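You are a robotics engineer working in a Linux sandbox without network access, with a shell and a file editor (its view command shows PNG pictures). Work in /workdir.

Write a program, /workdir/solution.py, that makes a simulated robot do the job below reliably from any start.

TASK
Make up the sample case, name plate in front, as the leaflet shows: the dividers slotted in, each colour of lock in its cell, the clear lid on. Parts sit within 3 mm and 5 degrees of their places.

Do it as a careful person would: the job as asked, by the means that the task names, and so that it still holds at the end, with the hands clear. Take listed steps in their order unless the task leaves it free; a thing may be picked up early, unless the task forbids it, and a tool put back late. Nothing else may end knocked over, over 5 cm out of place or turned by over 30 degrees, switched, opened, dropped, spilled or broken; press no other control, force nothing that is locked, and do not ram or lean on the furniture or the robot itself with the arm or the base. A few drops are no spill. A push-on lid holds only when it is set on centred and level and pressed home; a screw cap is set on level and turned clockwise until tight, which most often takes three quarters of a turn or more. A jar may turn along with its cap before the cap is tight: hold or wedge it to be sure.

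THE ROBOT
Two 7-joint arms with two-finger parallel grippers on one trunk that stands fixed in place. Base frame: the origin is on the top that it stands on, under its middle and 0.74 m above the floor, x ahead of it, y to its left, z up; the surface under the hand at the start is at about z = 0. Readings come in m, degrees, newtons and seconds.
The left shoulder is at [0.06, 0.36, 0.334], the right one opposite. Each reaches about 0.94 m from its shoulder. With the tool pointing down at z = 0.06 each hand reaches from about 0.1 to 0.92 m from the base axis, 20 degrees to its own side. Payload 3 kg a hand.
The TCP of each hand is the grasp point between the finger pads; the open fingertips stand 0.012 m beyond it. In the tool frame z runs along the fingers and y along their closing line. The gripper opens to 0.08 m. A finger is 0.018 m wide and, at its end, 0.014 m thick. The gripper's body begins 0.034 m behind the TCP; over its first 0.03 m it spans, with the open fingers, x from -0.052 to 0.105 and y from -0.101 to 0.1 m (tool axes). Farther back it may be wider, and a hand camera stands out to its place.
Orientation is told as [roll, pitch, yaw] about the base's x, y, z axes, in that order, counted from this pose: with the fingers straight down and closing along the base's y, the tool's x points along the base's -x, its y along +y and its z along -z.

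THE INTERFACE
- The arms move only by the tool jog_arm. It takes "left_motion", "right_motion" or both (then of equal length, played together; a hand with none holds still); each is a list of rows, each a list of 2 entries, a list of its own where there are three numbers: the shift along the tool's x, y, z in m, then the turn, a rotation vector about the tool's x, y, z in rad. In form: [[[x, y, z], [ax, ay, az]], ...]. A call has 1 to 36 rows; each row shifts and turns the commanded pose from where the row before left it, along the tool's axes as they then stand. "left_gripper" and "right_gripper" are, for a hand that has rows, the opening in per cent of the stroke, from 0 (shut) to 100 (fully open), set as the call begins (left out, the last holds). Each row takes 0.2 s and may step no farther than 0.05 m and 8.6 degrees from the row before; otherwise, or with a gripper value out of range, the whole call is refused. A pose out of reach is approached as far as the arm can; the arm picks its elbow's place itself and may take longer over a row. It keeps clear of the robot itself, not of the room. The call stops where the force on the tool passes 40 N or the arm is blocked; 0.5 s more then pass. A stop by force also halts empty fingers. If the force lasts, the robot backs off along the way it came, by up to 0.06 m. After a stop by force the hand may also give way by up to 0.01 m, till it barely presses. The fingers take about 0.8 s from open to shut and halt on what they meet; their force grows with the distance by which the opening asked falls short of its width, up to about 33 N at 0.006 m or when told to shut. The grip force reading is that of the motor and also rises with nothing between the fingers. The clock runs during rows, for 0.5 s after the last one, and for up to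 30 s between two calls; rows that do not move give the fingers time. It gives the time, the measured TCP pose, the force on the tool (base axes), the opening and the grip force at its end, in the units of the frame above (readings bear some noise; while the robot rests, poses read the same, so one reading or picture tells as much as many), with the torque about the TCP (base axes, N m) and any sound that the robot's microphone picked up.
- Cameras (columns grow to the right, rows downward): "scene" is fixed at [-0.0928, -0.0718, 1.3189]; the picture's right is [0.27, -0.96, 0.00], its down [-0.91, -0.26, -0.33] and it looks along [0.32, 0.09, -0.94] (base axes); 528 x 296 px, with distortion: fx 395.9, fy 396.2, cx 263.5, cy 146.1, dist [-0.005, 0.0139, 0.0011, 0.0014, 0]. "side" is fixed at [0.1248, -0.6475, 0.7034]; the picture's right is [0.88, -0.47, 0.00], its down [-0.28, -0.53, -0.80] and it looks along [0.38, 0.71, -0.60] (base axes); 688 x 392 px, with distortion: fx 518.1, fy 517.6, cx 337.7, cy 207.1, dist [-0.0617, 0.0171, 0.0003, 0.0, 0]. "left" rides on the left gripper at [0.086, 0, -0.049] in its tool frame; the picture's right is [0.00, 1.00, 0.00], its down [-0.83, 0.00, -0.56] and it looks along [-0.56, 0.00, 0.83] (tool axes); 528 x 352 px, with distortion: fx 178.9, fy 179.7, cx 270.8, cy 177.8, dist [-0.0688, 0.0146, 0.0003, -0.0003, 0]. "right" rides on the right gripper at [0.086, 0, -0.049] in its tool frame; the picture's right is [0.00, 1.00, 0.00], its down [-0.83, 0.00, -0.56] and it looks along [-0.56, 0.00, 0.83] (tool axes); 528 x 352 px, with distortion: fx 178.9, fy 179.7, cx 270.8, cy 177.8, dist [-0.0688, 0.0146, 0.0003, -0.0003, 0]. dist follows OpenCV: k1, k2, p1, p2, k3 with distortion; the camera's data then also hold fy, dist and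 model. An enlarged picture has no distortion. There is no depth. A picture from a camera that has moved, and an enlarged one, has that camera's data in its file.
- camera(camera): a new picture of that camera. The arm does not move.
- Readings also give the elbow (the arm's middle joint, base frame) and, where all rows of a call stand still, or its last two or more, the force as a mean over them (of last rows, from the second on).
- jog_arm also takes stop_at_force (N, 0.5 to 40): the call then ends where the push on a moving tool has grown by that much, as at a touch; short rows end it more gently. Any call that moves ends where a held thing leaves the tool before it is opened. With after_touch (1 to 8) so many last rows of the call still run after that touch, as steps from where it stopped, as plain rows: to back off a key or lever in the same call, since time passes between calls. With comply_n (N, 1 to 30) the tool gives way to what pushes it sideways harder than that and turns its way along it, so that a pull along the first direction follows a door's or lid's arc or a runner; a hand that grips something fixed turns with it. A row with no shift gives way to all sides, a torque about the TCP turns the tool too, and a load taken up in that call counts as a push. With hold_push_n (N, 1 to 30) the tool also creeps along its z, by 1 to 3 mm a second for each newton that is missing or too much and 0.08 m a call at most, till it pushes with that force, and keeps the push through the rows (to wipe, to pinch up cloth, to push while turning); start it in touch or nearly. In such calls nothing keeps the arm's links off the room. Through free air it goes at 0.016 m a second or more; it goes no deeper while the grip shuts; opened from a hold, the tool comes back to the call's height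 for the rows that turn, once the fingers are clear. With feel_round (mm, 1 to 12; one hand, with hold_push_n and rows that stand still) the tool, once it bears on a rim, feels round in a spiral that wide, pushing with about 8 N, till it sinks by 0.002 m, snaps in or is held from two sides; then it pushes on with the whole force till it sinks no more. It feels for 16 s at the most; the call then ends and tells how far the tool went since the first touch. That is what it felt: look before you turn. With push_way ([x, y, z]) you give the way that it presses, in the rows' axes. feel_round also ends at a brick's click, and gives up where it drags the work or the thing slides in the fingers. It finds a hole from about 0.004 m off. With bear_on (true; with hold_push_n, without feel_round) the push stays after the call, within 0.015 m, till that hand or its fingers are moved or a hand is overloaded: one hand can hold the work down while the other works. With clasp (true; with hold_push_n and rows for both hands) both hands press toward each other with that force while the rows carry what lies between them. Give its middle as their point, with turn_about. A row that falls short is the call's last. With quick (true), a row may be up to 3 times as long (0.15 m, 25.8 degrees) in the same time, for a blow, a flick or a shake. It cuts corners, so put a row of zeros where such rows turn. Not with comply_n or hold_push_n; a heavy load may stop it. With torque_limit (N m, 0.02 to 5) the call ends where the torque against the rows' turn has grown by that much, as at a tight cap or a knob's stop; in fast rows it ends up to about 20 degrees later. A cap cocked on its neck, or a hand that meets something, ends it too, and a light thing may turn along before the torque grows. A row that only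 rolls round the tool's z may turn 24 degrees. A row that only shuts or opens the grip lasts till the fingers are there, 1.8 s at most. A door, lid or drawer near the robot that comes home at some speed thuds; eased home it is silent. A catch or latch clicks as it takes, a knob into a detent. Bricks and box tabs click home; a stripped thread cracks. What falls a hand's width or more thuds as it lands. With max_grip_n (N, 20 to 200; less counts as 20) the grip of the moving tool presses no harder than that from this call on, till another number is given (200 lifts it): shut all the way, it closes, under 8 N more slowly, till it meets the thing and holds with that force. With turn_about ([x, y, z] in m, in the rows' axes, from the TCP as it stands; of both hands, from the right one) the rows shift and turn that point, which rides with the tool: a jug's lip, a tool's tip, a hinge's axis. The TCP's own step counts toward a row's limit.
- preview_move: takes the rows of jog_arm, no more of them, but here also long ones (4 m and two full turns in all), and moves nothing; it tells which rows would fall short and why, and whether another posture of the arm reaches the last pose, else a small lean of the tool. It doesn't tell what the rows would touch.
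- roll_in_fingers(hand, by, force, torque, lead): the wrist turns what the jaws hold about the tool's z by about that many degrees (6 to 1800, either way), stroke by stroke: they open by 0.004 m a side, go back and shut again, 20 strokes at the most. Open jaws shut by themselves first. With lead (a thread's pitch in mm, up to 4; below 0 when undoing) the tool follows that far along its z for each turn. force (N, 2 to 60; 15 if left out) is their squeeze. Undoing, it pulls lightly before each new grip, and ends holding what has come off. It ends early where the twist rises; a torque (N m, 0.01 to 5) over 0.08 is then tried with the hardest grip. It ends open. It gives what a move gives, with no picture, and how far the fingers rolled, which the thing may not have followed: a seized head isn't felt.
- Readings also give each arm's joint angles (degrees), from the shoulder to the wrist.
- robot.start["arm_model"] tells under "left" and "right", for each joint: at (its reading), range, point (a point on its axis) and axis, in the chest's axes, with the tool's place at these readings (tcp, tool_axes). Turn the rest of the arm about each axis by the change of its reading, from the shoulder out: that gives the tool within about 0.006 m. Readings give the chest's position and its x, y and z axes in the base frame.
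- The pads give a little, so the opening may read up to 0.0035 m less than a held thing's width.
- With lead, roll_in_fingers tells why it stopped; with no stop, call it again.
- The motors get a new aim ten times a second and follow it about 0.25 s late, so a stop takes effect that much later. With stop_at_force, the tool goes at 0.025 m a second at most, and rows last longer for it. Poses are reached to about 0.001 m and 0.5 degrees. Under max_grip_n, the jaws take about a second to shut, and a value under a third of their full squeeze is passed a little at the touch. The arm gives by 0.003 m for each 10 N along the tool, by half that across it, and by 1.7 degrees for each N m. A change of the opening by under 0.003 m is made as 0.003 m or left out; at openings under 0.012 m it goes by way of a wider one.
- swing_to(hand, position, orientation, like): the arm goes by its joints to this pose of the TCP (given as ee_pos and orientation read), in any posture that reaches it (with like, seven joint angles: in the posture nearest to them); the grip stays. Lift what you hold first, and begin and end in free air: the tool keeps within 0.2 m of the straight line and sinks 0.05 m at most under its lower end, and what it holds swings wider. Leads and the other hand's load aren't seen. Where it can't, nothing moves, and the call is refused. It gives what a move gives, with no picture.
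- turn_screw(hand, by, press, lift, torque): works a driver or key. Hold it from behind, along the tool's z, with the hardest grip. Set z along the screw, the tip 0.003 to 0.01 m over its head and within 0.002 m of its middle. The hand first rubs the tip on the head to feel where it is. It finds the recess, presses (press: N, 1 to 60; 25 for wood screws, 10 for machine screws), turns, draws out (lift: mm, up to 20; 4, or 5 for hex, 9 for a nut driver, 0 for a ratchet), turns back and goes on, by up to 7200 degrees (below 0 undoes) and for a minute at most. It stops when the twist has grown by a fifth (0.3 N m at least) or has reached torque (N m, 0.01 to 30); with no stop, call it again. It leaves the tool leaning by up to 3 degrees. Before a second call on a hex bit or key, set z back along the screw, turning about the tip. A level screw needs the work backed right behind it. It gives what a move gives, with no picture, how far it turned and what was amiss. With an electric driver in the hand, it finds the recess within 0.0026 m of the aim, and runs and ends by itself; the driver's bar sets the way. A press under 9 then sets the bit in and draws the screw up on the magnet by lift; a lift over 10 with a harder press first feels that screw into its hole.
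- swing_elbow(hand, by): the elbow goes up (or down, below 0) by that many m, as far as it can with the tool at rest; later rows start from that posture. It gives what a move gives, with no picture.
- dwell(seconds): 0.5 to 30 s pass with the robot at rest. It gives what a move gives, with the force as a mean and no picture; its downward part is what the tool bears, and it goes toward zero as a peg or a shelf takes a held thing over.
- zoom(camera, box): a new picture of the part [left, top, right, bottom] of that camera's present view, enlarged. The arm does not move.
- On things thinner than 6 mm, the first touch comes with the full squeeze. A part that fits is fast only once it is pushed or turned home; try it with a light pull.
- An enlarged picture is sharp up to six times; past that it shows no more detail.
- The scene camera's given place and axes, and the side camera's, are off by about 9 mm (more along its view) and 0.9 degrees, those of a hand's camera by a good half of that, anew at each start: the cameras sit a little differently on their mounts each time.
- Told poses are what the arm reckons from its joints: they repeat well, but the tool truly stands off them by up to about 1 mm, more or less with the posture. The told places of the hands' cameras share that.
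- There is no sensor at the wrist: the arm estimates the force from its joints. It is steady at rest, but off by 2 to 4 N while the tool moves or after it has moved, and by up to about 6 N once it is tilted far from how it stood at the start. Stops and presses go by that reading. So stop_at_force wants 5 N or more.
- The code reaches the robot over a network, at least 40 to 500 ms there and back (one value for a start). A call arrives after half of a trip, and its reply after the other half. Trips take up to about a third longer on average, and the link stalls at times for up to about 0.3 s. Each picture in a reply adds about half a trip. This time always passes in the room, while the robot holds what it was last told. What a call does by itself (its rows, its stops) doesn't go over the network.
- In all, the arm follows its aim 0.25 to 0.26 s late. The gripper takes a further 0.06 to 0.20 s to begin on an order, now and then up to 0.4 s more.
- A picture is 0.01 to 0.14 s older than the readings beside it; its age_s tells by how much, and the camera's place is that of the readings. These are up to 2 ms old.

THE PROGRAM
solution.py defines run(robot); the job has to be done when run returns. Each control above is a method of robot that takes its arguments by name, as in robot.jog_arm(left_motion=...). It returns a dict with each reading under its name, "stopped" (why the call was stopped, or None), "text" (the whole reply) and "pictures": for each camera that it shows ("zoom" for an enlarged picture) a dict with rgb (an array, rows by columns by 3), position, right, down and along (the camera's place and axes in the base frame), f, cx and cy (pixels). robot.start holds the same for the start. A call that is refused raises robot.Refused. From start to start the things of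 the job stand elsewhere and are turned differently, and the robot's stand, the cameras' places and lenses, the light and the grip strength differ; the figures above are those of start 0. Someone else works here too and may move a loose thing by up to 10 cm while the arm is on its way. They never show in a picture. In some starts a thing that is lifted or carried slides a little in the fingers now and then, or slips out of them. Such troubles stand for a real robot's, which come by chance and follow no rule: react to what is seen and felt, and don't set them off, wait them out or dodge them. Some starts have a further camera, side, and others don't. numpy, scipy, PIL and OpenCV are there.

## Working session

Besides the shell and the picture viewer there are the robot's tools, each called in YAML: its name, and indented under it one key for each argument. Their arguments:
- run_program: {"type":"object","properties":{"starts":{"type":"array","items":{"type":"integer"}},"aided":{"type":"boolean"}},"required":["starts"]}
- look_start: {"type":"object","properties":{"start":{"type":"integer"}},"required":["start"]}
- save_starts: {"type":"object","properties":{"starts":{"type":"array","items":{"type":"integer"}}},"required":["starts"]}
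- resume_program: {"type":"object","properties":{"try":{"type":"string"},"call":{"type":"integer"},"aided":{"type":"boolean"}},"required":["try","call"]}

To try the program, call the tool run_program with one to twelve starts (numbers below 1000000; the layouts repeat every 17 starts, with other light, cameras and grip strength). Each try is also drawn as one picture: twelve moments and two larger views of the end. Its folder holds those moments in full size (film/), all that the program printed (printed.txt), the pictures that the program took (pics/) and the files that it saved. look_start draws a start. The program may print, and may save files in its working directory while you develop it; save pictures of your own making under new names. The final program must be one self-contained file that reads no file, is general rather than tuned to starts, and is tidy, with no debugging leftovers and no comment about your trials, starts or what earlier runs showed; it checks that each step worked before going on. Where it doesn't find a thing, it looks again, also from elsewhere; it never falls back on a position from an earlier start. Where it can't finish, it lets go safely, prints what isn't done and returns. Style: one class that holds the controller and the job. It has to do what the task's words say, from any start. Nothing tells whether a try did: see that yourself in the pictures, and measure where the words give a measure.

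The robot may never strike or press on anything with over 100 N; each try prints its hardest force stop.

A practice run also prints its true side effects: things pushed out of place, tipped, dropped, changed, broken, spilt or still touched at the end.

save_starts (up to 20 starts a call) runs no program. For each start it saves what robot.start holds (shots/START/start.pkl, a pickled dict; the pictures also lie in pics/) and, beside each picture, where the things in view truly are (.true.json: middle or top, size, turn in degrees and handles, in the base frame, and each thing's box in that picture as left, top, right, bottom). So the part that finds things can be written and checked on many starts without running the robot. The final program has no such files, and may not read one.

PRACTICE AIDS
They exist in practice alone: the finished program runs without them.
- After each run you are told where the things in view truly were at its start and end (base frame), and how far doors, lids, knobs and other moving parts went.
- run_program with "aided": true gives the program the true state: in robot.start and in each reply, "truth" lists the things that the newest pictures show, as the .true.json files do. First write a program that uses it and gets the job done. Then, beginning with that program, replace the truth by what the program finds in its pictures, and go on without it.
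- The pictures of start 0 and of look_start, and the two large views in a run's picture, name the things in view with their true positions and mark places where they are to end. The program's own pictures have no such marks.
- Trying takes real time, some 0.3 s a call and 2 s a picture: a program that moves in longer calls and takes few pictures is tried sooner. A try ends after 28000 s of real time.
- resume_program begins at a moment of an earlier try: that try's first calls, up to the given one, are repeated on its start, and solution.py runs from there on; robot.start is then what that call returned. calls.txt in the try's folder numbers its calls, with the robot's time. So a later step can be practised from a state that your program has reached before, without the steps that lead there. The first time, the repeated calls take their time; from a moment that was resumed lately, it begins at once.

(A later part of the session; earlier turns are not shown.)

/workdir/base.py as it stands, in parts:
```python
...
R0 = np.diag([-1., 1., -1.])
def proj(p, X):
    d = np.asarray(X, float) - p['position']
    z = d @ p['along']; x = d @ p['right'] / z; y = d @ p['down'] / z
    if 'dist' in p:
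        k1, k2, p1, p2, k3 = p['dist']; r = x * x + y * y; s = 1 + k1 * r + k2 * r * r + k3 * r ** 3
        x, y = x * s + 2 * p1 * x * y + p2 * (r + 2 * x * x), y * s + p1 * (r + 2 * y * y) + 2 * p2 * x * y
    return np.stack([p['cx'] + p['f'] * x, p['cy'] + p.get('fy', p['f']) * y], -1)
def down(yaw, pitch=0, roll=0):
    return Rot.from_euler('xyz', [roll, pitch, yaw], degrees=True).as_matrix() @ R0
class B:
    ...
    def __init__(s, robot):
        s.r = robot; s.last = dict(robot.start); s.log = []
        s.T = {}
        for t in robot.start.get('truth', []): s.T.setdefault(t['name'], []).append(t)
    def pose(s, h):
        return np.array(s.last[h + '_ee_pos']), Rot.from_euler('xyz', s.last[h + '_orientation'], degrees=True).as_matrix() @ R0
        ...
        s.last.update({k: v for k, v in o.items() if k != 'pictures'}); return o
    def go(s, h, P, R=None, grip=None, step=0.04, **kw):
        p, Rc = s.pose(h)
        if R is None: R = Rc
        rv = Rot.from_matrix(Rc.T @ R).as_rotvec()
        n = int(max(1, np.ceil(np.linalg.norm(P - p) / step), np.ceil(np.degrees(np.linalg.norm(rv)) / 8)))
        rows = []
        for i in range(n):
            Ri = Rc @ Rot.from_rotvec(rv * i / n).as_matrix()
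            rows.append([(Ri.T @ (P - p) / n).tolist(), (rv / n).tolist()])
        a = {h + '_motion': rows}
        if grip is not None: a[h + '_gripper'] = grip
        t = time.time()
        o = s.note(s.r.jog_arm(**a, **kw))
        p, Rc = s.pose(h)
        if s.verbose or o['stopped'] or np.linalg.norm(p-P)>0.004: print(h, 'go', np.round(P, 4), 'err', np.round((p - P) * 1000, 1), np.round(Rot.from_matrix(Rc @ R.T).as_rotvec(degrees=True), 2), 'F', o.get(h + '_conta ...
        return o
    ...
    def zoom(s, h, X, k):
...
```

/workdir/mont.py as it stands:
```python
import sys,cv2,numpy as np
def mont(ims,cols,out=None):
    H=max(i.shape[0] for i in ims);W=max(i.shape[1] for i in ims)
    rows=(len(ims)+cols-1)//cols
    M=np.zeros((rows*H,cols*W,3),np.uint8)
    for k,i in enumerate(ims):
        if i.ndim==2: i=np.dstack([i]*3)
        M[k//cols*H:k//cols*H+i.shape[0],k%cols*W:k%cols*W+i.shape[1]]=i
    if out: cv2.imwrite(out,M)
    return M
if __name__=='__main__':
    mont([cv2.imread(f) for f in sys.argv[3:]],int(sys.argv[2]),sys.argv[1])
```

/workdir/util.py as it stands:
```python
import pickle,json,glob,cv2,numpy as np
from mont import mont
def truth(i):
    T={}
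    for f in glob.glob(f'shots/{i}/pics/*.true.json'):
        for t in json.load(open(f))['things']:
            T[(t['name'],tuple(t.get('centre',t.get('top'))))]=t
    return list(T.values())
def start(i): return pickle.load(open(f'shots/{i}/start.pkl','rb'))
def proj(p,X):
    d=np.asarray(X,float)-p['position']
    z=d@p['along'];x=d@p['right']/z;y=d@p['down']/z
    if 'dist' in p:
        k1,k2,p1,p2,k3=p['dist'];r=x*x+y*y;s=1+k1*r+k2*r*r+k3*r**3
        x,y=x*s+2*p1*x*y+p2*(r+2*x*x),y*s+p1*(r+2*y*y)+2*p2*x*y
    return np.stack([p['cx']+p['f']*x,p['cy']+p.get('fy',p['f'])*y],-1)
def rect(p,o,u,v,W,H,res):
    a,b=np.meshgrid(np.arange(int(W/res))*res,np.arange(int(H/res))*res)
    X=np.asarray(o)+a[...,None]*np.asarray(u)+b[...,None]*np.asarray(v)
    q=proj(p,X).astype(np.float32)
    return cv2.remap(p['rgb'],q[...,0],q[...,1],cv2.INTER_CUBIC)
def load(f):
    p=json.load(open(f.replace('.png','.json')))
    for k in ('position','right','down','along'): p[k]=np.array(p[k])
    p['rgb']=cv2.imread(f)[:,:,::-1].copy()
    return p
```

View /workdir/v/a.png

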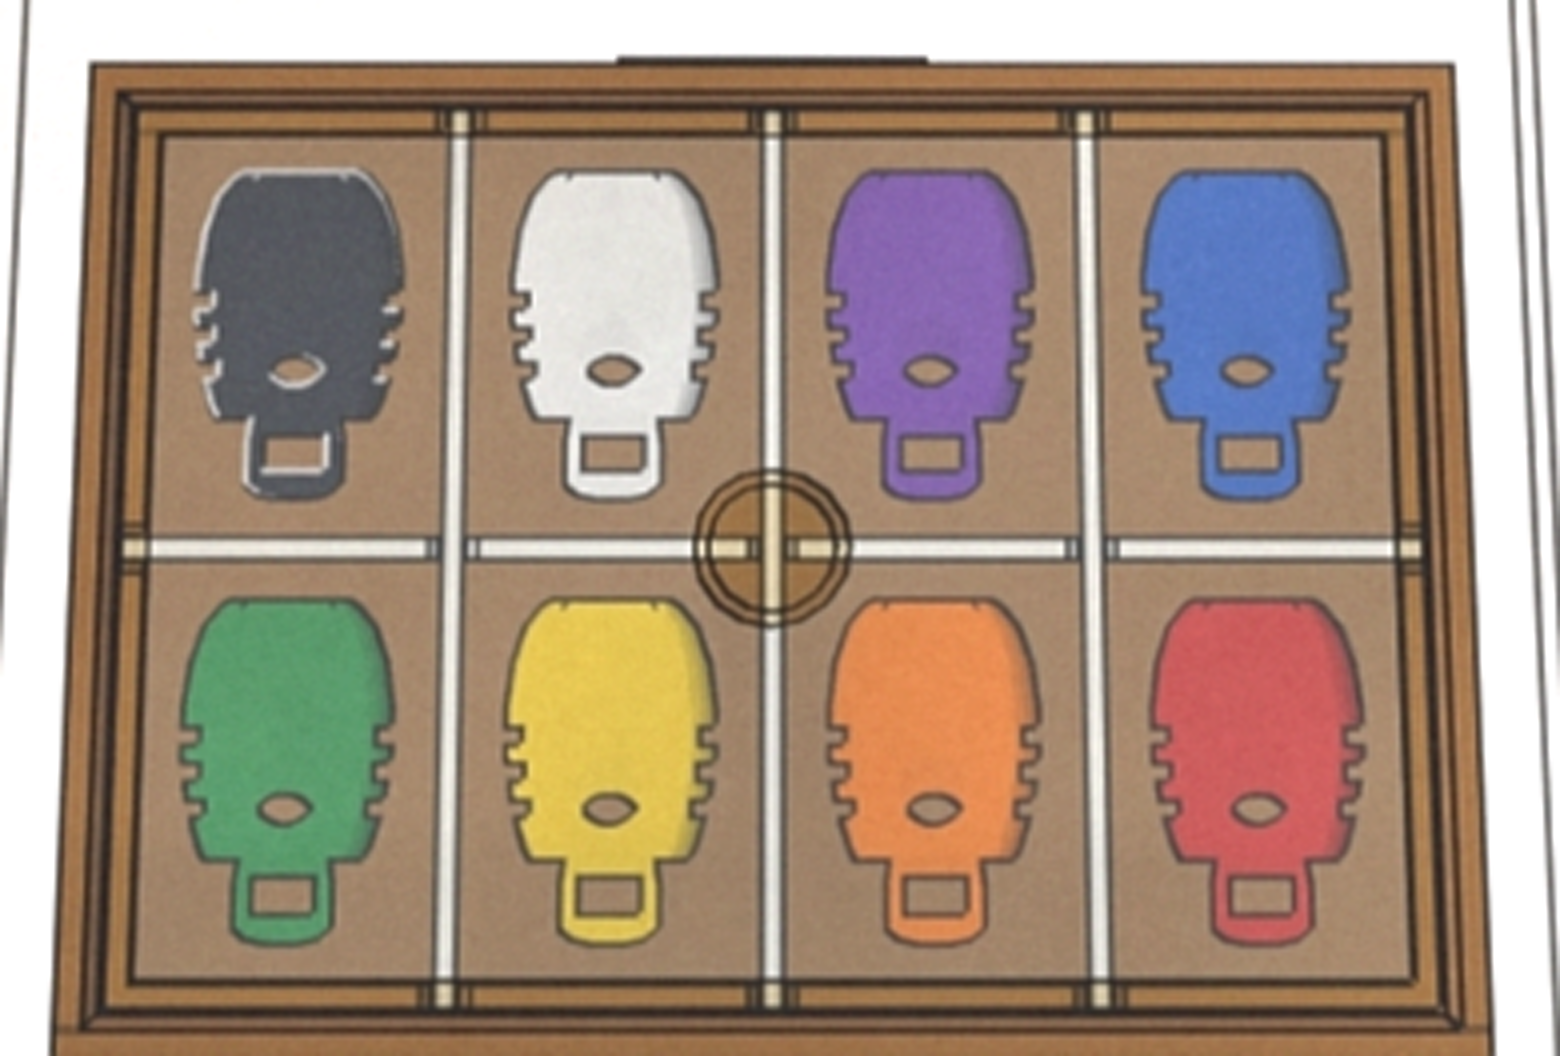

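```bash
cd /workdir; cat > t2.py <<'EOF'
from util import *
np.set_printoptions(precision=2,suppress=True,linewidth=200)
src=np.float32([[161,133],[1383,134],[1415,981],[132,981]])
H=cv2.getPerspectiveTransform(src,np.float32([[-88,-60],[88,-60],[88,60],[-88,60]]))
f=lambda *p: cv2.perspectiveTransform(np.float32([p]),H)[0].round(1).tolist()
def g(n,*p): print(n,[(round(a,1),round(b,1)) for a,b in f(*p)])
g('outer',(92,64),(1452,66)); g('rim in',(119,91),(1425,93),(1461,1028),(83,1028))
g('div',(459,200),(772,200),(1088,200),(445,900),(772,900),(1099,900),(300,548))
g('plate',(617,58),(927,58))
g('purple tail,tip,l,r,shoulder',(930,171),(930,499),(827,285),(1033,285),(850,419),(1012,419),(882,450),(980,450),(876,171),(983,171))
g('orange',(934,599),(936,944),(828,722),(1040,722))
g('black',(300,170),(295,499),(196,285),(403,285))
g('red',(1253,599),(1262,944),(1151,722),(1363,722))
g('knob',(694,548),(852,548))
p=load(sorted(glob.glob('runs/006_start1/pics/*zoom.png'))[6])
im=cv2.resize(p['rgb'][90:,70:460],None,fx=4,fy=4,interpolation=cv2.INTER_CUBIC)
S=np.array([[10,0,-10*(22-20)],[0,10,0],[0,0,1.]])
r=cv2.warpPerspective(im,S@H,(400,600)).astype(float)
gr=cv2.GaussianBlur(r[...,0],(0,0),1)
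for y in list(range(80,560,20)):
    a=np.argmin(gr[y,30:150])+30;b=np.argmin(gr[y,250:370])+250
    print(y/10,(b-a)/20,(a+b)/20+2,end=' | ')
EOF
python3 t2.py
cat > fit0.py <<'EOF'
from util import *
from base import Rot,R0
from scipy.optimize import least_squares
from scipy.ndimage import map_coordinates, gaussian_filter1d
np.set_printoptions(precision=2,suppress=True,linewidth=200)
MR=np.array([[0,1,0],[-0.82659,0,-0.56280],[-0.56280,0,0.82659]]).T
def views(run):
    L=pickle.load(open(run+'/log.pkl','rb'));F=sorted(glob.glob(run+'/pics/*zoom.png'));out=[]
    for (h,box,p,s),f in zip(L,F):
        p=dict(p);p['rgb']=cv2.imread(f)[:,:,::-1].copy();p['h']=h;p['s']=s
        if h in('left','right'):
            C=Rot.from_matrix(np.array([p['right'],p['down'],p['along']]).T).as_matrix()
            p['R']=C@MR.T;p['P']=np.array(s[h+'_ee_pos'])
        out.append(p)
    return out
def cal(p,c):
    q=dict(p);C=p['R']@Rot.from_rotvec(np.radians(c[3:6])).as_matrix()@MR
    q['position']=p['P']+p['R']@(np.array([0.086,0,-0.049])+np.asarray(c[:3])/1000)
    q['right'],q['down'],q['along']=C.T
    if len(c)>6: q['f']=p['f']*(1+c[6]/100);q['fy']=p['f']*(1+c[7]/100)
    return q
def T(x,P): return P@Rot.from_euler('z',x[3],degrees=True).as_matrix().T+np.array(x[:3])/1000
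def rectpts(a,b,z,n=30):
    t=np.linspace(-.93,.93,n);P=[];D=[]
    for s in(1,-1):
        P+=[np.c_[t*a,np.full(n,s*b),np.full(n,z)],np.c_[np.full(n,s*a),t*b,np.full(n,z)]]
        D+=[np.tile([1,0,0],(n,1)),np.tile([0,1,0],(n,1))]
    return np.vstack(P)/1000,np.vstack(D)
def search(img,q,n,w):
    s=np.arange(-w-2,w+2.01,0.25)
    pts=q[:,None]+s[None,:,None]*n[:,None]
    t=np.c_[-n[:,1],n[:,0]]
    pr=sum(cv2.remap(img,(pts[...,0]+k*t[:,:1]).astype(np.float32),(pts[...,1]+k*t[:,1:]).astype(np.float32),cv2.INTER_LINEAR) for k in(-2,-1,0,1,2))/5
    g=np.linalg.norm(gaussian_filter1d(pr,3,axis=1,order=1),axis=2)*4
    g[:,:8]=0;g[:,-8:]=0
    i=g.argmax(1);r=np.arange(len(i))
    a,b,c=g[r,i-1],g[r,i],g[r,i+1]
    d=s[i]+0.25*0.5*(a-c)/(a-2*b+c-1e-9)
    return q+d[:,None]*n,b
if __name__=='__main__':
    V=views('runs/005_start1')[:6]
    for free in (0,1,2):
        x=np.array([264,-45,0,-76,0,0,0,0,0,0,0,0,98,70.]) if free==0 else x
        for w in ((16,10,6,3,2) if free==0 else (2,2)):
            obs=[]
            for v in V:
                P,D=rectpts(x[12],x[13],38);p=cal(v,x[4:12]);q=proj(p,T(x,P));t=proj(p,T(x,P+D*1e-4))-q;t/=np.linalg.norm(t,axis=1)[:,None];n=np.c_[-t[:,1],t[:,0]]
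                im=v['rgb'].astype(np.float32)
                if w>3: im=np.dstack([(im[...,0]-im[...,2])/(im.sum(2)+10)*300]*3)
                m,g=search(im,q,n,w);obs.append((m,n,g>8))
            def res(x):
                P,D=rectpts(x[12],x[13],38)
                return np.concatenate([(((proj(cal(v,x[4:12]),T(x,P))-m)*n).sum(1))[k] for v,(m,n,k) in zip(V,obs)]+[x[10:12]*(100 if free<2 else 0),(x[12:]-[98,70])*(100 if free<1 else 0)])
            o=least_squares(res,x,loss='soft_l1',f_scale=0.3);x=o.x
        print(x,np.sqrt(np.mean(o.fun**2)),np.median(abs(o.fun)),len(o.fun))
    print([((v['position']-v['P']-v['R']@[.086,0,-.049])*1000).round(1) for v in V])
EOF
echo; python3 fit0.py
```

```text
outer [(-98.3, -70.3), (98.4, -70.2)]
rim in [(-94.3, -66.3), (94.3, -66.1), (94.1, 66.3), (-94.5, 66.3)]
div [(-45.0, -50.1), (-0.1, -50.2), (45.3, -50.2), (-45.3, 49.0), (-0.2, 49.0), (44.8, 49.0), (-66.5, 0.2)]
plate [(-22.5, -71.3), (22.4, -71.3)]
purple tail,tip,l,r,shoulder [(22.6, -54.5), (22.1, -6.8), (7.8, -37.7), (37.2, -37.7), (10.9, -18.3), (33.9, -18.3), (15.4, -13.8), (29.3, -13.8), (14.9, -54.4), (30.3, -54.5)]
orange [(22.5, 7.3), (22.3, 55.0), (7.6, 24.6), (37.1, 24.5)]
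black [(-67.9, -54.5), (-67.4, -6.8), (-82.3, -37.6), (-52.7, -37.6)]
red [(67.3, 7.3), (67.1, 55.0), (52.6, 24.5), (82.1, 24.5)]
knob [(-11.1, 0.2), (11.1, 0.1)]
8.0 12.2 19.3 | 10.0 14.15 19.15 | 12.0 12.35 22.25 | 14.0 13.05 22.25 | 16.0 13.75 22.15 | 18.0 14.05 22.25 | 20.0 14.3 22.2 | 22.0 14.6 22.2 | 24.0 14.65 22.25 | 26.0 12.45 22.25 | 28.0 14.45 22.25 | 30.0 14.0 21.9 | 32.0 12.2 22.2 | 34.0 13.95 22.15 | 36.0 11.45 22.35 | 38.0 12.85 22.25 | 40.0 12.45 22.15 | 42.0 11.85 22.15 | 44.0 6.75 22.25 | 46.0 6.85 22.25 | 48.0 6.95 22.25 | 50.0 6.95 22.25 | 52.0 6.95 22.25 | 54.0 5.65 22.15 | 
[264.66 -44.58 -15.87 -74.55  -0.6   -4.05  13.34   0.34   0.05  -1.31  -0.     0.    98.01  68.54] 5.678263607464671 0.20761796626100598 668
[264.81 -44.55 -15.72 -74.37   0.27  -4.36  11.85   0.38   0.07  -1.5    0.    -0.    98.83  68.87] 0.43176310072228874 0.25167886615191853 669
[264.81 -44.56 -15.09 -74.28   0.71  -4.4   10.75   0.42   0.15  -1.56  -1.51  -1.57 100.57  70.1 ] 0.40469053949321493 0.22145881806435946 669
[array([ 1.2, -0.9, -0.1]), array([ 1.5, -0.8, -0.2]), array([ 1.6, -0.8, -0.1]), array([ 1.4, -0.8, -0.4]), array([ 1.3, -0.8, -0.1]), array([ 1.3, -0.7,  0. ])]
```

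```bash
cd /workdir; cat > fit1.py <<'EOF'
from fit0 import *
def hidden(P,eye,boxes):
    d=eye-P;d=np.where(abs(d)<1e-9,1e-9,d)
    B=np.array(boxes,float)/1000
    t0=(B[None,:,0]+2e-4-P[:,None])/d[:,None];t1=(B[None,:,1]-2e-4-P[:,None])/d[:,None]
    a=np.minimum(t0,t1).max(2);b=np.maximum(t0,t1).min(2)
    return ((a<b)&(b>0)).any(1)
def ring(a,b,c,d,z0,z1): return [[(-a,-b,z0),(a,-d,z1)],[(-a,d,z0),(a,b,z1)],[(-a,-b,z0),(-c,b,z1)],[(c,-b,z0),(a,b,z1)]]
def solve(V,x,model,boxes,prior,ws,show=None):
    x0=x.copy()
    for w in ws:
        obs=[]
        for v in V:
            P,D=model(x[10:]);p=cal(v,x[4:10]);q=proj(p,T(x,P));t=proj(p,T(x,P+D*1e-4))-q;t/=np.linalg.norm(t,axis=1)[:,None];n=np.c_[-t[:,1],t[:,0]]
            eye=(p['position']-x[:3]/1000)@Rot.from_euler('z',x[3],degrees=True).as_matrix()
            m,g=search(v['rgb'].astype(np.float32),q,n,w);obs.append((m,n,(g>5)&~hidden(P,eye,boxes(x[10:]))&(q>3).all(1)&(q<[525,350]).all(1)&(np.linalg.norm(m-q,axis=1)<w-.2)))
        def res(x):
            P,D=model(x[10:])
            return np.concatenate([(((proj(cal(v,x[4:10]),T(x,P))-m)*n).sum(1))[k] for v,(m,n,k) in zip(V,obs)]+[(x-x0)*prior])
        o=least_squares(res,x,loss='soft_l1',f_scale=0.2);x=o.x
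    print(x,np.sqrt(np.mean(o.fun**2)).round(2),np.median(abs(o.fun)).round(2),len(o.fun))
    if show:
        ims=[]
        for v,(m,n,k) in zip(V,obs):
            im=v['rgb'][:,:,::-1].copy()
            for q in proj(cal(v,x[4:10]),T(x,model(x[10:])[0]))[k]: cv2.circle(im,tuple(np.round(q).astype(int)),0,(0,255,0))
            ims.append(im)
        mont(ims,3,show)
    return x
def cat(*L): return np.vstack([l[0] for l in L]),np.vstack([l[1] for l in L])
def seg(a,b,n=5):
    a,b=np.array(a,float),np.array(b,float);t=(np.arange(n)+1)/(n+1)
    return (a+t[:,None]*(b-a))/1000,np.tile((b-a)/np.linalg.norm(b-a),(n,1))
def case(d):
    L=[rectpts(d[0],d[1],38),rectpts(d[2],d[3],38),rectpts(d[2],d[3],d[6]),rectpts(d[4],d[5],d[6]),rectpts(d[4],d[5],d[7])]
    for s in(1,-1):
        for e in(1,-1):
            for k in(-1,0,1):
                L+=[seg((k*d[8]+e*d[9],s*d[5],8),(k*d[8]+e*d[9],s*d[5],26)),seg((k*d[8]+e*d[10],s*d[5],d[6]),(k*d[8]+e*d[10],s*d[3],d[6]),2)]
            L+=[seg((s*d[4],e*d[9],8),(s*d[4],e*d[9],26))]
    return cat(*L)
cb=lambda d: ring(d[0],d[1],d[2],d[3],0,38)+ring(d[0],d[1],d[4],d[5],0,d[6])
if __name__=='__main__':
    V=views('runs/005_start1')[:6]
    x=np.array([264.7,-44.6,0,-76,0,-2,-2,0,0,0,98,70.,93,65,88.5,60.5,30,4,45,2,3.5])
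    pr=np.r_[0,0,1000,0,np.zeros(6),np.ones(11)*1000]
    x=solve(V,x,lambda d:case(d),cb,pr,(6,5,4,4,3,3,2,2))
    pr[12:]=0.01
    x=solve(V,x,case,cb,pr,(3,2,2,1.5),'v/a.png')
    pr[10:]=0.01;pr[2]=0
    solve(V,x,case,cb,pr,(2,1.5))
EOF
python3 fit1.py
```

```text
[262.94 -45.55   0.   -75.9   -3.27  -1.23   1.11  -0.29   0.66  -0.25  98.    70.    93.    65.    88.5   60.5   30.     4.    45.     2.     3.5 ] 0.92 0.68 2171
[263.04 -45.39   0.   -75.26  -3.26  -1.45   2.17  -0.11   0.51  -0.75  98.    70.    92.36  65.93  87.96  60.52  29.09   4.09  45.05   0.87   2.43] 0.61 0.42 2097
[262.94 -45.13  -0.14 -74.59  -0.53  -2.93  -0.33  -0.1    0.35  -1.44  99.31  71.69  93.73  67.35  89.28  61.59  29.12   3.82  45.79   0.52   2.47] 0.59 0.38 2307
```

View /workdir/v/a.png

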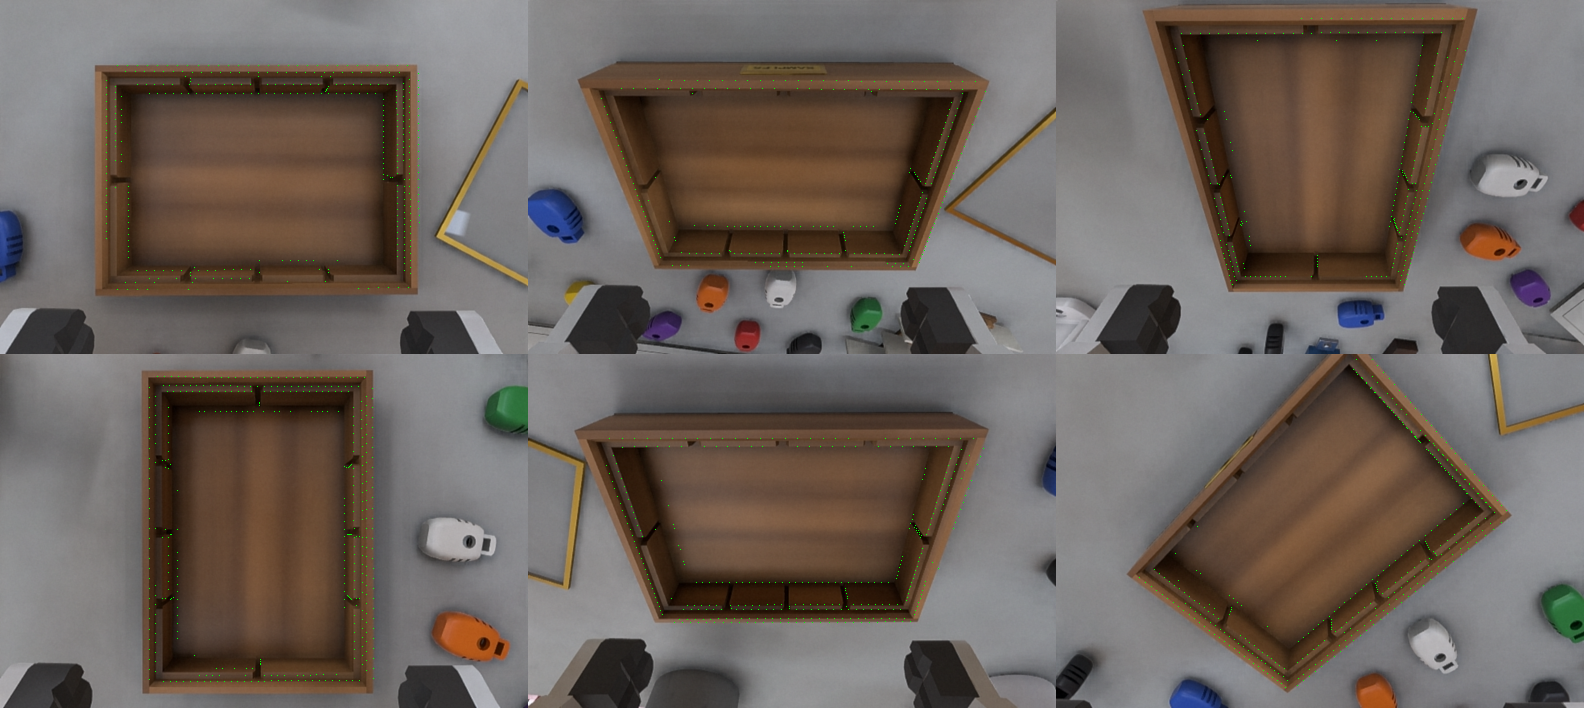

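```bash
cd /workdir; cat >> fit1.py <<'EOF'
EOF
python3 - <<'EOF'
s=open('/workdir/fit1.py').read()
s=s[:s.index("if __name__")]
s+='''
def silh(eye,a=.098,b=.070,h=.038):
    lo,hi=np.array([-a,-b,0.001]),np.array([a,b,h]);P=[];D=[]
    for ax in range(3):
        i,j=[k for k in range(3) if k!=ax]
        for si in(0,1):
            for sj in(0,1):
                fi=eye[i]>hi[i] if si else eye[i]<lo[i];fj=eye[j]>hi[j] if sj else eye[j]<lo[j]
                if fi!=fj:
                    p=lo.copy();p[i]=(lo,hi)[si][i];p[j]=(lo,hi)[sj][j];q=p.copy();q[ax]=hi[ax]
                    A,B=seg(p*1000,q*1000,int((hi-lo)[ax]/0.006));P.append(A);D.append(B)
    return np.vstack(P),np.vstack(D)
def coarse(V,x):
    x0=x.copy()
    for w in (24,14,8,4,3):
        obs=[]
        for v in V:
            p=cal(v,x[4:10]);eye=(p['position']-x[:3]/1000)@Rot.from_euler('z',x[3],degrees=True).as_matrix()
            P,D=silh(eye);q=proj(p,T(x,P));t=proj(p,T(x,P+D*1e-4))-q;t/=np.linalg.norm(t,axis=1)[:,None];n=np.c_[-t[:,1],t[:,0]]
            im=v['rgb'].astype(np.float32)
            if w>4: im=np.dstack([np.minimum((im[...,0]-im[...,2])/(im.sum(2)+10),0.16)*300]*3)
            m,g=search(im,q,n,w);obs.append((P,m,n,(g>6)&(q>3).all(1)&(q<[525,350]).all(1)))
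        def res(x): return np.concatenate([(((proj(cal(v,x[4:10]),T(x,P))-m)*n).sum(1))[k] for v,(P,m,n,k) in zip(V,obs)]+[x[2:3]*100,(x-x0)*.01])
        o=least_squares(res,x,loss='soft_l1',f_scale=0.3);x=o.x
    print(x,np.median(abs(o.fun)))
    return x
if __name__=='__main__':
    V=views('runs/005_start1')[:6]
    x=np.r_[coarse(V,np.array([264,-45,0,-76,0,0,0,0,0,0.])),98,70.,93,65,88.5,60.5,30,4,45,2,3.5]
    pr=np.r_[0,0,1000,0,np.zeros(6),np.ones(11)*1000]
    pr[12:]=0.01
    x=solve(V,x,case,cb,pr,(3,2,2,1.5),'v/a.png')
    pr[10:]=0.01;pr[2]=0
    solve(V,x,case,cb,pr,(2,1.5))
    V=views('runs/004_start0');V=[V[i] for i in (1,2,3,4,5,6,7,8,12,13)]
    x=np.r_[coarse(V,np.array([290,-77,0,-104,0,0,0,0,0,0.])),x[10:]]
    pr[10:12]=1000;pr[2]=1000
    x=solve(V,x,case,cb,pr,(4,3,2,2),'v/b.png')
'''
open('/workdir/fit1.py','w').write(s)
EOF
python3 fit1.py
```

```text
[265.11 -44.6   -0.   -75.37  -6.08   4.38   8.61   0.17   0.05  -0.48] 0.18455569180216386
[265.03 -44.6   -0.   -75.42  -5.81   4.21   8.72   0.11   0.01  -0.45  98.    70.    93.92  65.91  87.87  59.9   30.91   6.36  44.81   1.73   3.26] 0.34 0.15 3333
[265.02 -44.59  -0.42 -75.43  -5.74   4.15   9.09   0.08  -0.03  -0.44  98.05  70.06  93.98  65.93  87.84  59.89  31.08   6.56  44.8    1.73   3.26] 0.33 0.14 3348
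[ 290.98  -77.83   -0.   -102.94    1.4    -2.92    5.93    0.34    0.12   -1.03] 0.23061764290446654
[ 291.    -78.     -0.   -102.92    1.21   -2.3     5.79    0.49    0.15   -0.96   98.     70.     93.96   65.75   88.25   60.14   30.18    5.76   44.95    1.79    3.35] 0.61 0.33 2576
```

```bash
cd /workdir; cat > fit2.py <<'EOF'
from fit1 import *
C=[-5.81,4.21,8.72,0.11,0.01,-0.1]
V5=views('runs/005_start1');V=views('runs/006_start1')[:6]
YS=np.array([0,1.5,3.5,7,12,18,24,30,36.])-23.6
def surf(d,y,th):
    a=np.interp(y,YS,d[:9]);b=np.interp(y,YS,d[9:18]);e=2/d[18]
    c,s=np.cos(th),np.sin(th)
    return np.stack([a*np.sign(c)*abs(c)**e,y*d[20]+0*c,d[19]+b*np.sign(s)*abs(s)**e],-1)/1000
d0=np.r_[7.6,9.5,11.,12.4,13.8,14.5,14.3,13.4,11.5, 6,7,7.7,8.3,8.8,9,8.9,8.6,8,3.2,9,1]
x=np.r_[353,-206,0,-69,C,d0];x0=x.copy()
Y,TH=np.meshgrid(np.linspace(YS[0],YS[-1],73),np.linspace(0,2*np.pi,120,endpoint=False)+.01);Y=Y.ravel();TH=TH.ravel()
off=np.zeros(12)
for w in (14,10,6,4,3,3):
    obs=[]
    for i,v in enumerate(V):
        p=cal(v,x[4:10]);q=proj(p,T(x,surf(x[10:],Y,TH)))+off[2*i:2*i+2]
        an=np.linspace(0,2*np.pi,240,endpoint=False);n=np.c_[np.cos(an),np.sin(an)];k=(q@n.T).argmax(0)
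        im=v['rgb'].astype(np.float32);im=np.dstack([(im[...,2]-im[...,0])/(im.sum(2)+10)*200]*3) if w>4 else im
        m,g=search(im,q[k],n,w);obs.append((k,m,n,(g>10)&(np.linalg.norm(m-q[k],axis=1)<w-.3)))
    def res(z):
        x=z[:-12];off=z[-12:];d=x[10:]
        return np.concatenate([(((proj(cal(v,x[4:10]),T(x,surf(d,Y[k],TH[k])))+off[2*i:2*i+2]-m)*n).sum(1))[g] for i,(v,(k,m,n,g)) in enumerate(zip(V,obs))]+[off*.5,(x-x0)*np.r_[0,0,0,0,[100]*6,[.5]*19,100,1]])
    o=least_squares(res,np.r_[x,off],loss='soft_l1',f_scale=.3);x=o.x[:-12];off=o.x[-12:]
print(x[:4],'\n',x[10:19],'\n',x[19:28],x[28:],off,np.median(abs(o.fun)))
ims=[]
for i,v in enumerate(V):
    p=cal(v,x[4:10]);p['cx']=p['cx']+off[2*i];p['cy']=p['cy']+off[2*i+1];im=v['rgb'][:,:,::-1].copy();im=cv2.convertScaleAbs(im,alpha=1.6)
    q=proj(p,T(x,surf(x[10:],Y,TH)));cv2.polylines(im,[cv2.convexHull(np.round(q).astype(np.int32))],True,(0,255,0))
    an=np.linspace(0,2*np.pi,30)
    L=[np.c_[4.5*np.cos(an),2.6+4.5*np.sin(an),0*an+17.8]]+[np.array([[-6.8,12.4,z],[-6.8,21,z],[-5.5,23,z],[0,23.7,z],[5.5,23,z],[6.8,21,z],[6.8,12.4,z]]) for z in(3.8,14.2)]+[np.array([[-4.4,15,14.2],[-4.4,20,14.2],[4.4,20,14.2],[4.4,15,14.2],[-4.4,15,14.2]])]
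    for P in L: cv2.polylines(im,[np.round(proj(p,T(x,P/1000))).astype(np.int32)],False,(0,255,255))
    ims.append(im)
# lid, divider, finger as metric pictures, 10 px per mm
v=cal(V5[6],C);xl=np.r_[233,192,0,-104,C,91,63,87,59,3.,11,9,23]
def circ(r,z): 
    an=np.linspace(0,2*np.pi,30);return np.c_[r*np.cos(an),r*np.sin(an),0*an+z]/1000,np.c_[-np.sin(an),np.cos(an),0*an]
solve([V5[6],V5[7],V5[8]],xl,lambda d:cat(rectpts(d[0],d[1],d[4]),rectpts(d[2],d[3],d[4]),circ(d[6],d[7])),lambda d:[[(0,0,0),(1,1,1)]],np.r_[0,0,.1,0,[100]*6,[.1]*8],(3,3,3,2,2))
v=cal(V5[12],C);R=Rot.from_euler('z',-100,degrees=True).as_matrix()
ims.append(cv2.convertScaleAbs(rect(v,np.array([.399,.188,.033])+R@[-.04,-.0015,0],R[:,0],[0,0,-1],.0528,.035,1e-4)[:,:,::-1],alpha=1.6))
v=cal(V5[13],C)
ims.append(cv2.convertScaleAbs(rect(v,np.array([.494,.172,.033])+R@[-.049,-.0015,0],R[:,0],[0,0,-1],.0528,.035,1e-4)[:,:,::-1],alpha=1.6))
v=cal(V5[27],[0]*6)
ims.append(cv2.convertScaleAbs(rect(v,np.array([.27,.051,.115]),[1,0,0],[0,0,-1],.0528,.035,1e-4)[:,:,::-1],alpha=2))
mont(ims,3,'v/a.png')
EOF
python3 fit2.py
```

```text
[ 353.67 -206.57    0.15  -69.1 ] 
 [ 7.68  9.77 11.4  12.81 13.87 14.35 14.04 12.93 10.83] 
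 [6.75 8.51 9.3  9.77 9.99 9.71 9.94 9.8  8.56] [3.48 9.   1.  ] [ 0.36  2.19 -1.27  3.25 -2.19  1.91 -1.12  0.68 -0.96  0.45 -2.19  0.75] 0.26259022699467693
[ 232.63  191.4     0.44 -103.8    -5.81    4.21    8.72    0.02    0.01   -0.1    91.41   63.37   87.5    59.47    3.23   11.      8.92   23.21] 0.56 0.11 546
```

View /workdir/v/a.png

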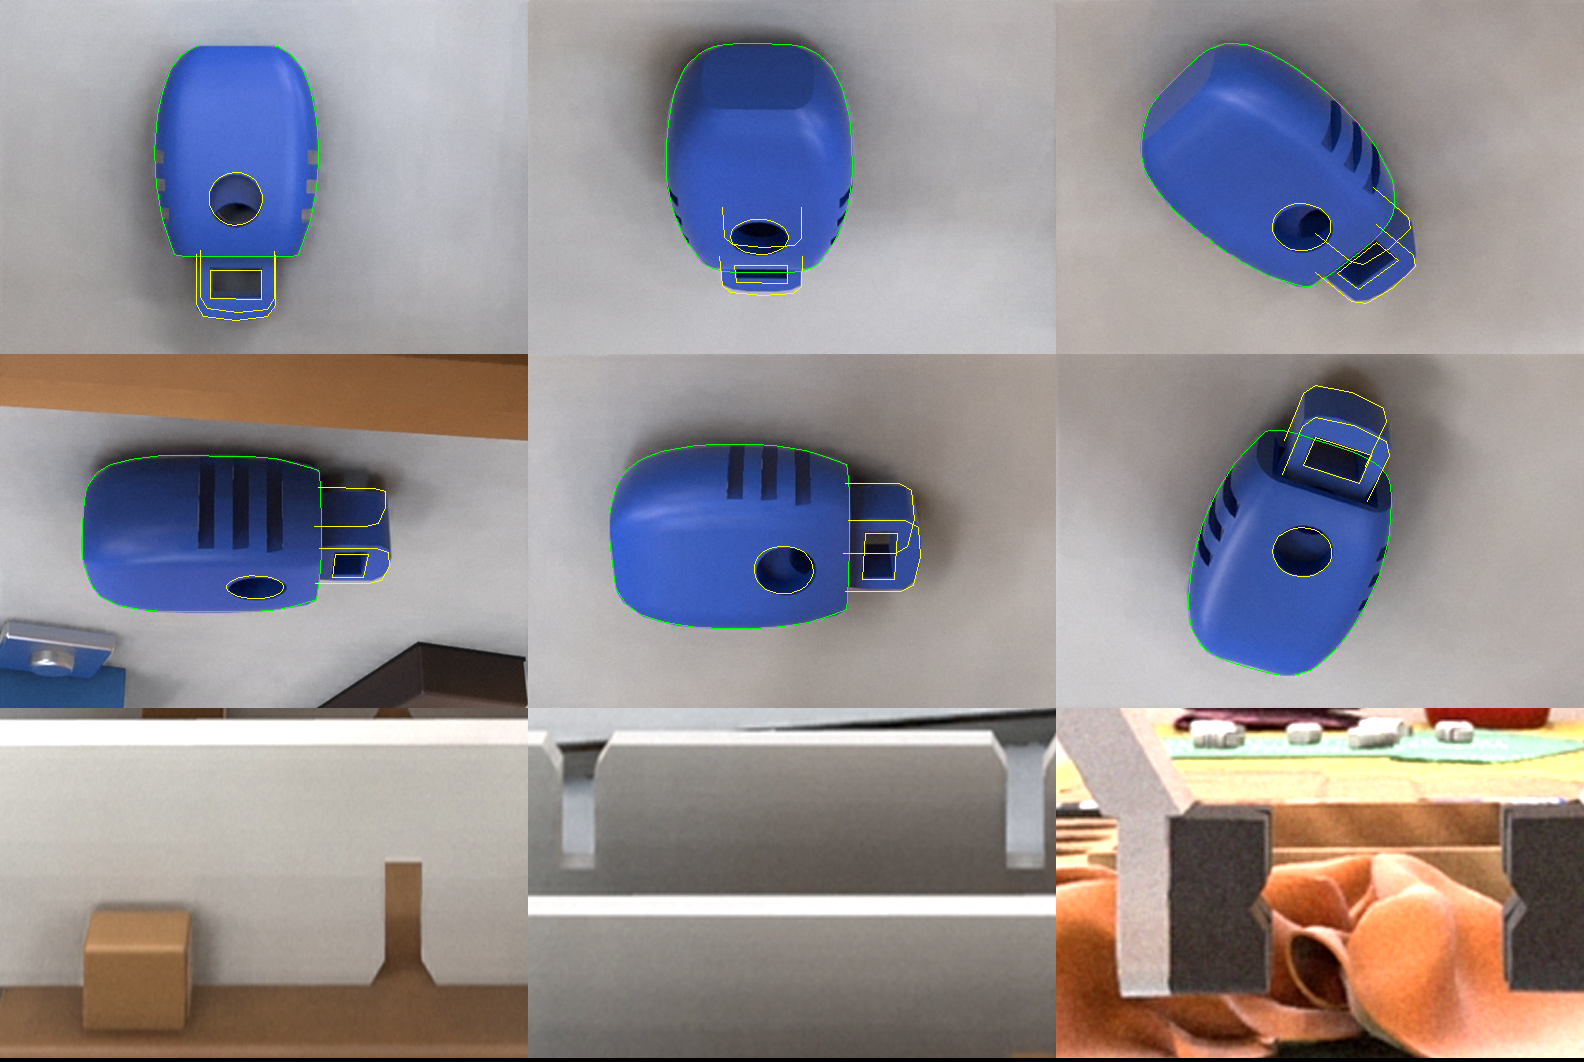

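```bash
cd /workdir; cat > t2.py <<'EOF'
from fit1 import *
C=[-5.81,4.21,8.72,0.11,0.01,-0.1]
v=cal(views('runs/006_start1')[6],C)
src=(np.float64([[161,133],[1383,134],[1415,981],[132,981]])+.5)/4-.5+[70,90]
obj=np.float64([[-88,-60,0],[88,-60,0],[88,60,0],[-88,60,0]])/1000
ok,rv,tv=cv2.solvePnP(obj,src,np.array([[v['f'],0,v['cx']],[0,v['f'],v['cy']],[0,0,1]]),None,flags=cv2.SOLVEPNP_IPPE)
R=np.array([v['right'],v['down'],v['along']]).T@cv2.Rodrigues(rv)[0];print(R[:,2],np.degrees(np.arcsin(R[2,2])))
EOF
python3 t2.py
python3 - <<'EOF'
s=open('/workdir/base.py').read()
s=s.replace("s.log = []\n","s.log = []; s.cmd = {h: s.pose(h) for h in ('left', 'right')}\n")
s=s.replace("""        p, Rc = s.pose(h)
        if R is None""","""        p, Rc = s.cmd[h]; P = np.array(P, float)
        if R is None""")
s=s.replace("""        p, Rc = s.pose(h)
        if s.verbose""","""        p, Rc = s.pose(h)
        s.cmd[h] = (p, Rc) if o['stopped'] or np.linalg.norm(p - P) > 0.01 else (P, R)
        if s.verbose""")
s=s.replace("        a = {h + '_motion': rows}","        rows += [[[0, 0, 0], [0, 0, 0]]] * wait\n        a = {h + '_motion': rows}").replace("step=0.04,","step=0.04, wait=0,")
s+='''    def tr(s, *names, cam='scene'):
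        o = s.r.camera(camera=cam); out = []
        for t in o['truth']:
            if any(n in t['name'] for n in names): print('   T', t['name'], t['centre'], t['yaw'], t['tilt']); out.append(t)
        return out
'''
open('/workdir/base.py','w').write(s)
EOF
cat base.py > solution.py; cat >> solution.py <<'EOF'
def run(robot):
    b = B(robot)
    Z = np.array([0, 0, 1.])
    b.go('right', np.array([0.42, -0.5, 0.34]), down(0))
    b.go('left', np.array([0.42, 0.18, 0.33]), down(-100), grip=18)
    d = np.array([0.399, 0.188, 0.0]); R = down(-100)
    b.go('left', d + Z * 0.06, R)
    b.verbose = True
    b.go('left', d + Z * 0.029, R, stop_at_force=8)
    b.zoom('left', d, 1.2)
    b.go('left', d + Z * 0.029, R, grip=0, wait=3)
    print(b.last['left_finger_force'])
    b.go('left', d + Z * 0.029 + [-0.03, 0.005, 0], R, stop_at_force=8, step=0.005)
    b.tr('divider', cam='left')
    b.go('left', *b.cmd['left'], grip=18, wait=3)
    b.go('left', b.cmd['left'][0] + Z * .12)
    b.go('left', [0.5, 0.1, 0.15], down(-90))
    o = b.go('left', [0.5, 0.1, 0.045], down(-90), stop_at_force=5, step=0.005)
    b.zoom('side', [0.55, 0.1, 0.08], 3)
    b.tr('leaflet')
    o = b.go('left', [0.53, 0.1, b.cmd['left'][0][2]], down(-90), stop_at_force=5, step=0.003)
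    b.zoom('side', [0.55, 0.1, 0.08], 3)
    b.tr('leaflet')
    b.go('left', [0.4, 0.1, 0.15], down(-90))
EOF
```

```text
[ 0.88 -0.02 -0.48] -28.863671499493485
```

run_program:
  starts: [1]
  aided: true

```text
start 1: the program ran to its end; ended at 34 s after 18 calls; force stops 0; side effects: none; picture: runs/007_start1/film.png
truly, at the start (base frame, m): sample case middle [0.264, -0.045, 0.019], turned -76.0 degrees; long divider middle [0.494, 0.172, 0.017], turned -100.0 degrees; short divider middle [0.399, 0.188, 0.017], turned -100.0 degrees; short divider middle [0.43, 0.183, 0.017], turned -100.0 degrees; short divider middle [0.462, 0.177, 0.017], turned -100.0 degrees; red sample lock middle [0.497, -0.031, 0.009], turned -85.0 degrees; orange sample lock middle [0.425, -0.079, 0.009], turned -95.0 degrees; yellow sample lock middle [0.467, -0.198, 0.009], turned -68.0 degrees; green sample lock middle [0.422, 0.081, 0.009], turned -88.0 degrees; blue sample lock middle [0.353, -0.206, 0.009], turned -69.0 degrees; purple sample lock middle [0.5, -0.127, 0.009], turned -127.0 degrees; white sample lock middle [0.399, -0.016, 0.009], turned -84.0 degrees; black sample lock middle [0.504, 0.037, 0.009], turned -117.0 degrees; clear case lid middle [0.233, 0.192, 0.012], turned -104.0 degrees; sample leaflet middle [0.649, 0.046, 0.133], turned -90.0 degrees; lock leaflet middle [0.639, -0.42, 0.133], turned -90.0 degrees
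truly, at the end (base frame, m): sample case middle [0.264, -0.045, 0.019], turned -76.0 degrees; long divider middle [0.464, 0.178, 0.017], turned -100.0 degrees; short divider middle [0.369, 0.194, 0.017], turned -100.0 degrees; short divider middle [0.401, 0.188, 0.017], turned -100.0 degrees; short divider middle [0.432, 0.183, 0.017], turned -100.0 degrees; red sample lock middle [0.497, -0.031, 0.009], turned -85.0 degrees; orange sample lock middle [0.425, -0.079, 0.009], turned -95.0 degrees; yellow sample lock middle [0.467, -0.198, 0.009], turned -68.0 degrees; green sample lock middle [0.422, 0.081, 0.009], turned -88.0 degrees; blue sample lock middle [0.353, -0.206, 0.009], turned -69.0 degrees; purple sample lock middle [0.5, -0.127, 0.009], turned -127.0 degrees; white sample lock middle [0.399, -0.016, 0.009], turned -84.0 degrees; black sample lock middle [0.518, 0.136, 0.009], turned -115.0 degrees; clear case lid middle [0.233, 0.192, 0.012], turned -104.0 degrees; divider holder middle [0.417, 0.186, 0.007], turned -100.0 degrees; sample leaflet middle [0.654, 0.046, 0.133], turned -90.0 degrees
left go [0.399 0.188 0.029] err [-0.2 -0.5  0.4] [-0.02 -0.1  -0.  ] F [0.8, 0.0, 1.9] op 0.0144 None [] 10.3 [22.1, 17.5, 2.7, 157.0, -9.4, 5.4, -66.0]
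left go [0.399 0.188 0.029] err [-0.3 -0.4  0.4] [-0.02 -0.1  -0.  ] F [0.8, 0.0, 2.2] op 0.0025 None [] 13.2 [22.1, 17.5, 2.7, 157.0, -9.4, 5.4, -65.9]
20.7
left go [0.369 0.193 0.029] err [0.3 0.4 0.4] [-0.03 -0.2   0.  ] F [3.1, 0.0, 0.1] op 0.0025 None [] 15.6 [24.4, 15.6, 1.3, 161.9, -10.2, 2.4, -64.0]
   T long divider [0.464, 0.178, 0.017] -100.0 0
   T short divider [0.369, 0.194, 0.017] -100.0 0
   T short divider [0.401, 0.188, 0.017] -100.0 0
   T short divider [0.432, 0.183, 0.017] -100.0 0
   T divider holder [0.417, 0.186, 0.007] -100.0 0
left go [0.369 0.193 0.029] err [0.2 0.3 0.2] [-0.02 -0.1  -0.  ] F [2.2, -0.5, 0.0] op 0.0146 None [] 18.3 [24.5, 15.6, 1.3, 161.9, -10.2, 2.5, -64.0]
left go [0.369 0.193 0.149] err [-0.7  0.6  0.3] [-0.03 -0.2   0.  ] F [1.2, -0.5, -1.7] op 0.0146 None [] 19.8 [18.3, -12.5, 11.4, 165.2, 5.2, 27.0, -75.2]
left go [0.5  0.1  0.15] err [ 0.4 -0.1 -0.3] [ 0.2  0.3 -0.1] F [-1.2, 1.1, 0.1] op 0.0146 None [] 21.8 [17.6, 11.2, 12.7, 134.9, -4.4, 34.6, -56.4]
left go [0.5   0.1   0.045] err [ 0.  -0.4 -0.1] [ 0.   0.1 -0.1] F [-0.6, -1.1, 1.8] op 0.0146 None [] 26.9 [20.1, 26.2, 9.0, 133.5, -10.8, 21.1, -51.7]
   T sample leaflet [0.649, 0.046, 0.133] -90.0 0
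left go [0.53  0.1   0.045] err [-24.3  -0.3   0.9] [-0.  -0.3 -0.1] F [-1.1, -1.2, 1.0] op 0.0146 stopped in row 4 (left hand): the force on the tool changed by as much as was asked; the commanded pose now lies on the row's line, as far along as the tool got [] 30.2 [20.1, 26.5, 8.7, 132.8, -11.1, 21.1, -51.8]
   T sample leaflet [0.654, 0.046, 0.133] -90.0 0
left go [0.4  0.1  0.15] err [-0.2  0.3 -0.1] [ 0.1 -0.  -0.1] F [1.8, -0.2, -0.1] op 0.0146 None [] 33.3 [20.3, -0.6, 17.2, 151.2, 0.2, 29.5, -52.8]
```

```bash
cd /workdir; cat base.py > solution.py; cat >> solution.py <<'EOF'
def run(robot):
    b = B(robot)
    Z = np.array([0, 0, 1.])
    b.go('right', np.array([0.42, -0.5, 0.34]), down(0))
    b.go('left', np.array([0.42, 0.18, 0.33]), down(-100), grip=18)
    d = np.array([0.399, 0.188, 0.0]); R = down(-100)
    b.go('left', d + Z * 0.06, R)
    b.go('left', d + Z * 0.029, R, stop_at_force=8)
    b.go('left', d + Z * 0.029, R, grip=0, wait=3)
    b.go('left', d + Z * 0.029 + [-0.025, 0.004, 0], R, stop_at_force=8, step=0.005)
    b.go('left', *b.cmd['left'], grip=18, wait=3)
    b.go('left', b.cmd['left'][0] + Z * .08)
    D = [t for t in b.tr('divider', cam='left') if 'holder' not in t['name']]
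    c = np.array([.2646, -.0448, 0]); cy = -75.8; Rc = Rot.from_euler('z', cy, degrees=True).as_matrix()
    for t, k in zip(D, (None, -1, 0, 1)):
        d = np.array(t['centre']) * [1, 1, 0]; R = down(t['yaw'])
        b.go('left', d + Z * 0.1, R, grip=18)
        b.go('left', d + Z * 0.033, R, step=0.015)
        b.go('left', d + Z * 0.033, R, grip=0, wait=3)
        b.go('left', d + Z * 0.09, R, step=0.015)
        X = c + Rc @ [0.04475 * (k or 0), 0, 0]; R = down(cy if k is None else cy + 90)
        b.go('left', X + Z * 0.09, R)
        b.go('left', X + Z * 0.075, R, wait=2)
        b.zoom('left', X + Z * 0.05 + R[:, 0] * 0.03, 1.3)
        b.verbose = True
        b.go('left', X + Z * 0.032, R, stop_at_force=8, step=0.004)
        b.verbose = False
        b.go('left', *b.cmd['left'], grip=12, wait=3)
        b.go('left', X + Z * 0.1, R)
    b.tr('divider', 'sample case', cam='left')
    for i, n in enumerate('red orange yellow green blue purple white black'.split()):
        t = b.T[n + ' sample lock'][0]
        b.go('left', np.array(t['centre']) + Z * 0.12, down(t['yaw'] + 90), grip=50)
        t = [u for u in robot.camera(camera='left')['truth'] if u['name'] == t['name']][0]
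        R = down(t['yaw'] + 90); d = np.array(t['centre']) * [1, 1, 0] + R[:, 0] * 0.005
        tip = 0.007 if i % 2 else 0.004
        b.go('left', d + Z * 0.06, R)
        b.go('left', d + Z * (0.012 + tip), R, stop_at_force=8, step=0.005)
        b.go('left', *b.cmd['left'], grip=0, wait=3)
        print(n, b.last['left_opening'], b.last['left_finger_force'])
        b.go('left', d + Z * 0.08, R, step=0.015)
        C = c + Rc @ [0.04475 * (i % 4 - 1.5), 0.03075 * (1 if i < 4 else -1), 0]; R = down(cy + 90); X = C + R[:, 0] * 0.005
        b.go('left', X + Z * 0.08, R)
        b.go('left', X + Z * (0.012 + (0.039 if i % 4 in (0, 3) else 0.031)), R, stop_at_force=8, step=0.005)
        b.zoom('left', b.pose('left')[0], 2.5)
        print(' want', C.round(4)); b.tr(n, cam='left')
        b.go('left', *b.cmd['left'], grip=50, wait=3)
        b.go('left', X + Z * 0.1, R)
        b.tr(n, cam='left')
    R = down(cy + 90, 34); b.go('left', c - R @ [-0.5628, 0, 0.8266] * .26 - R @ [0.086, 0, -0.049], R)
    b.zoom('left', c, 2.6)
EOF
```

```text
(no output)
```

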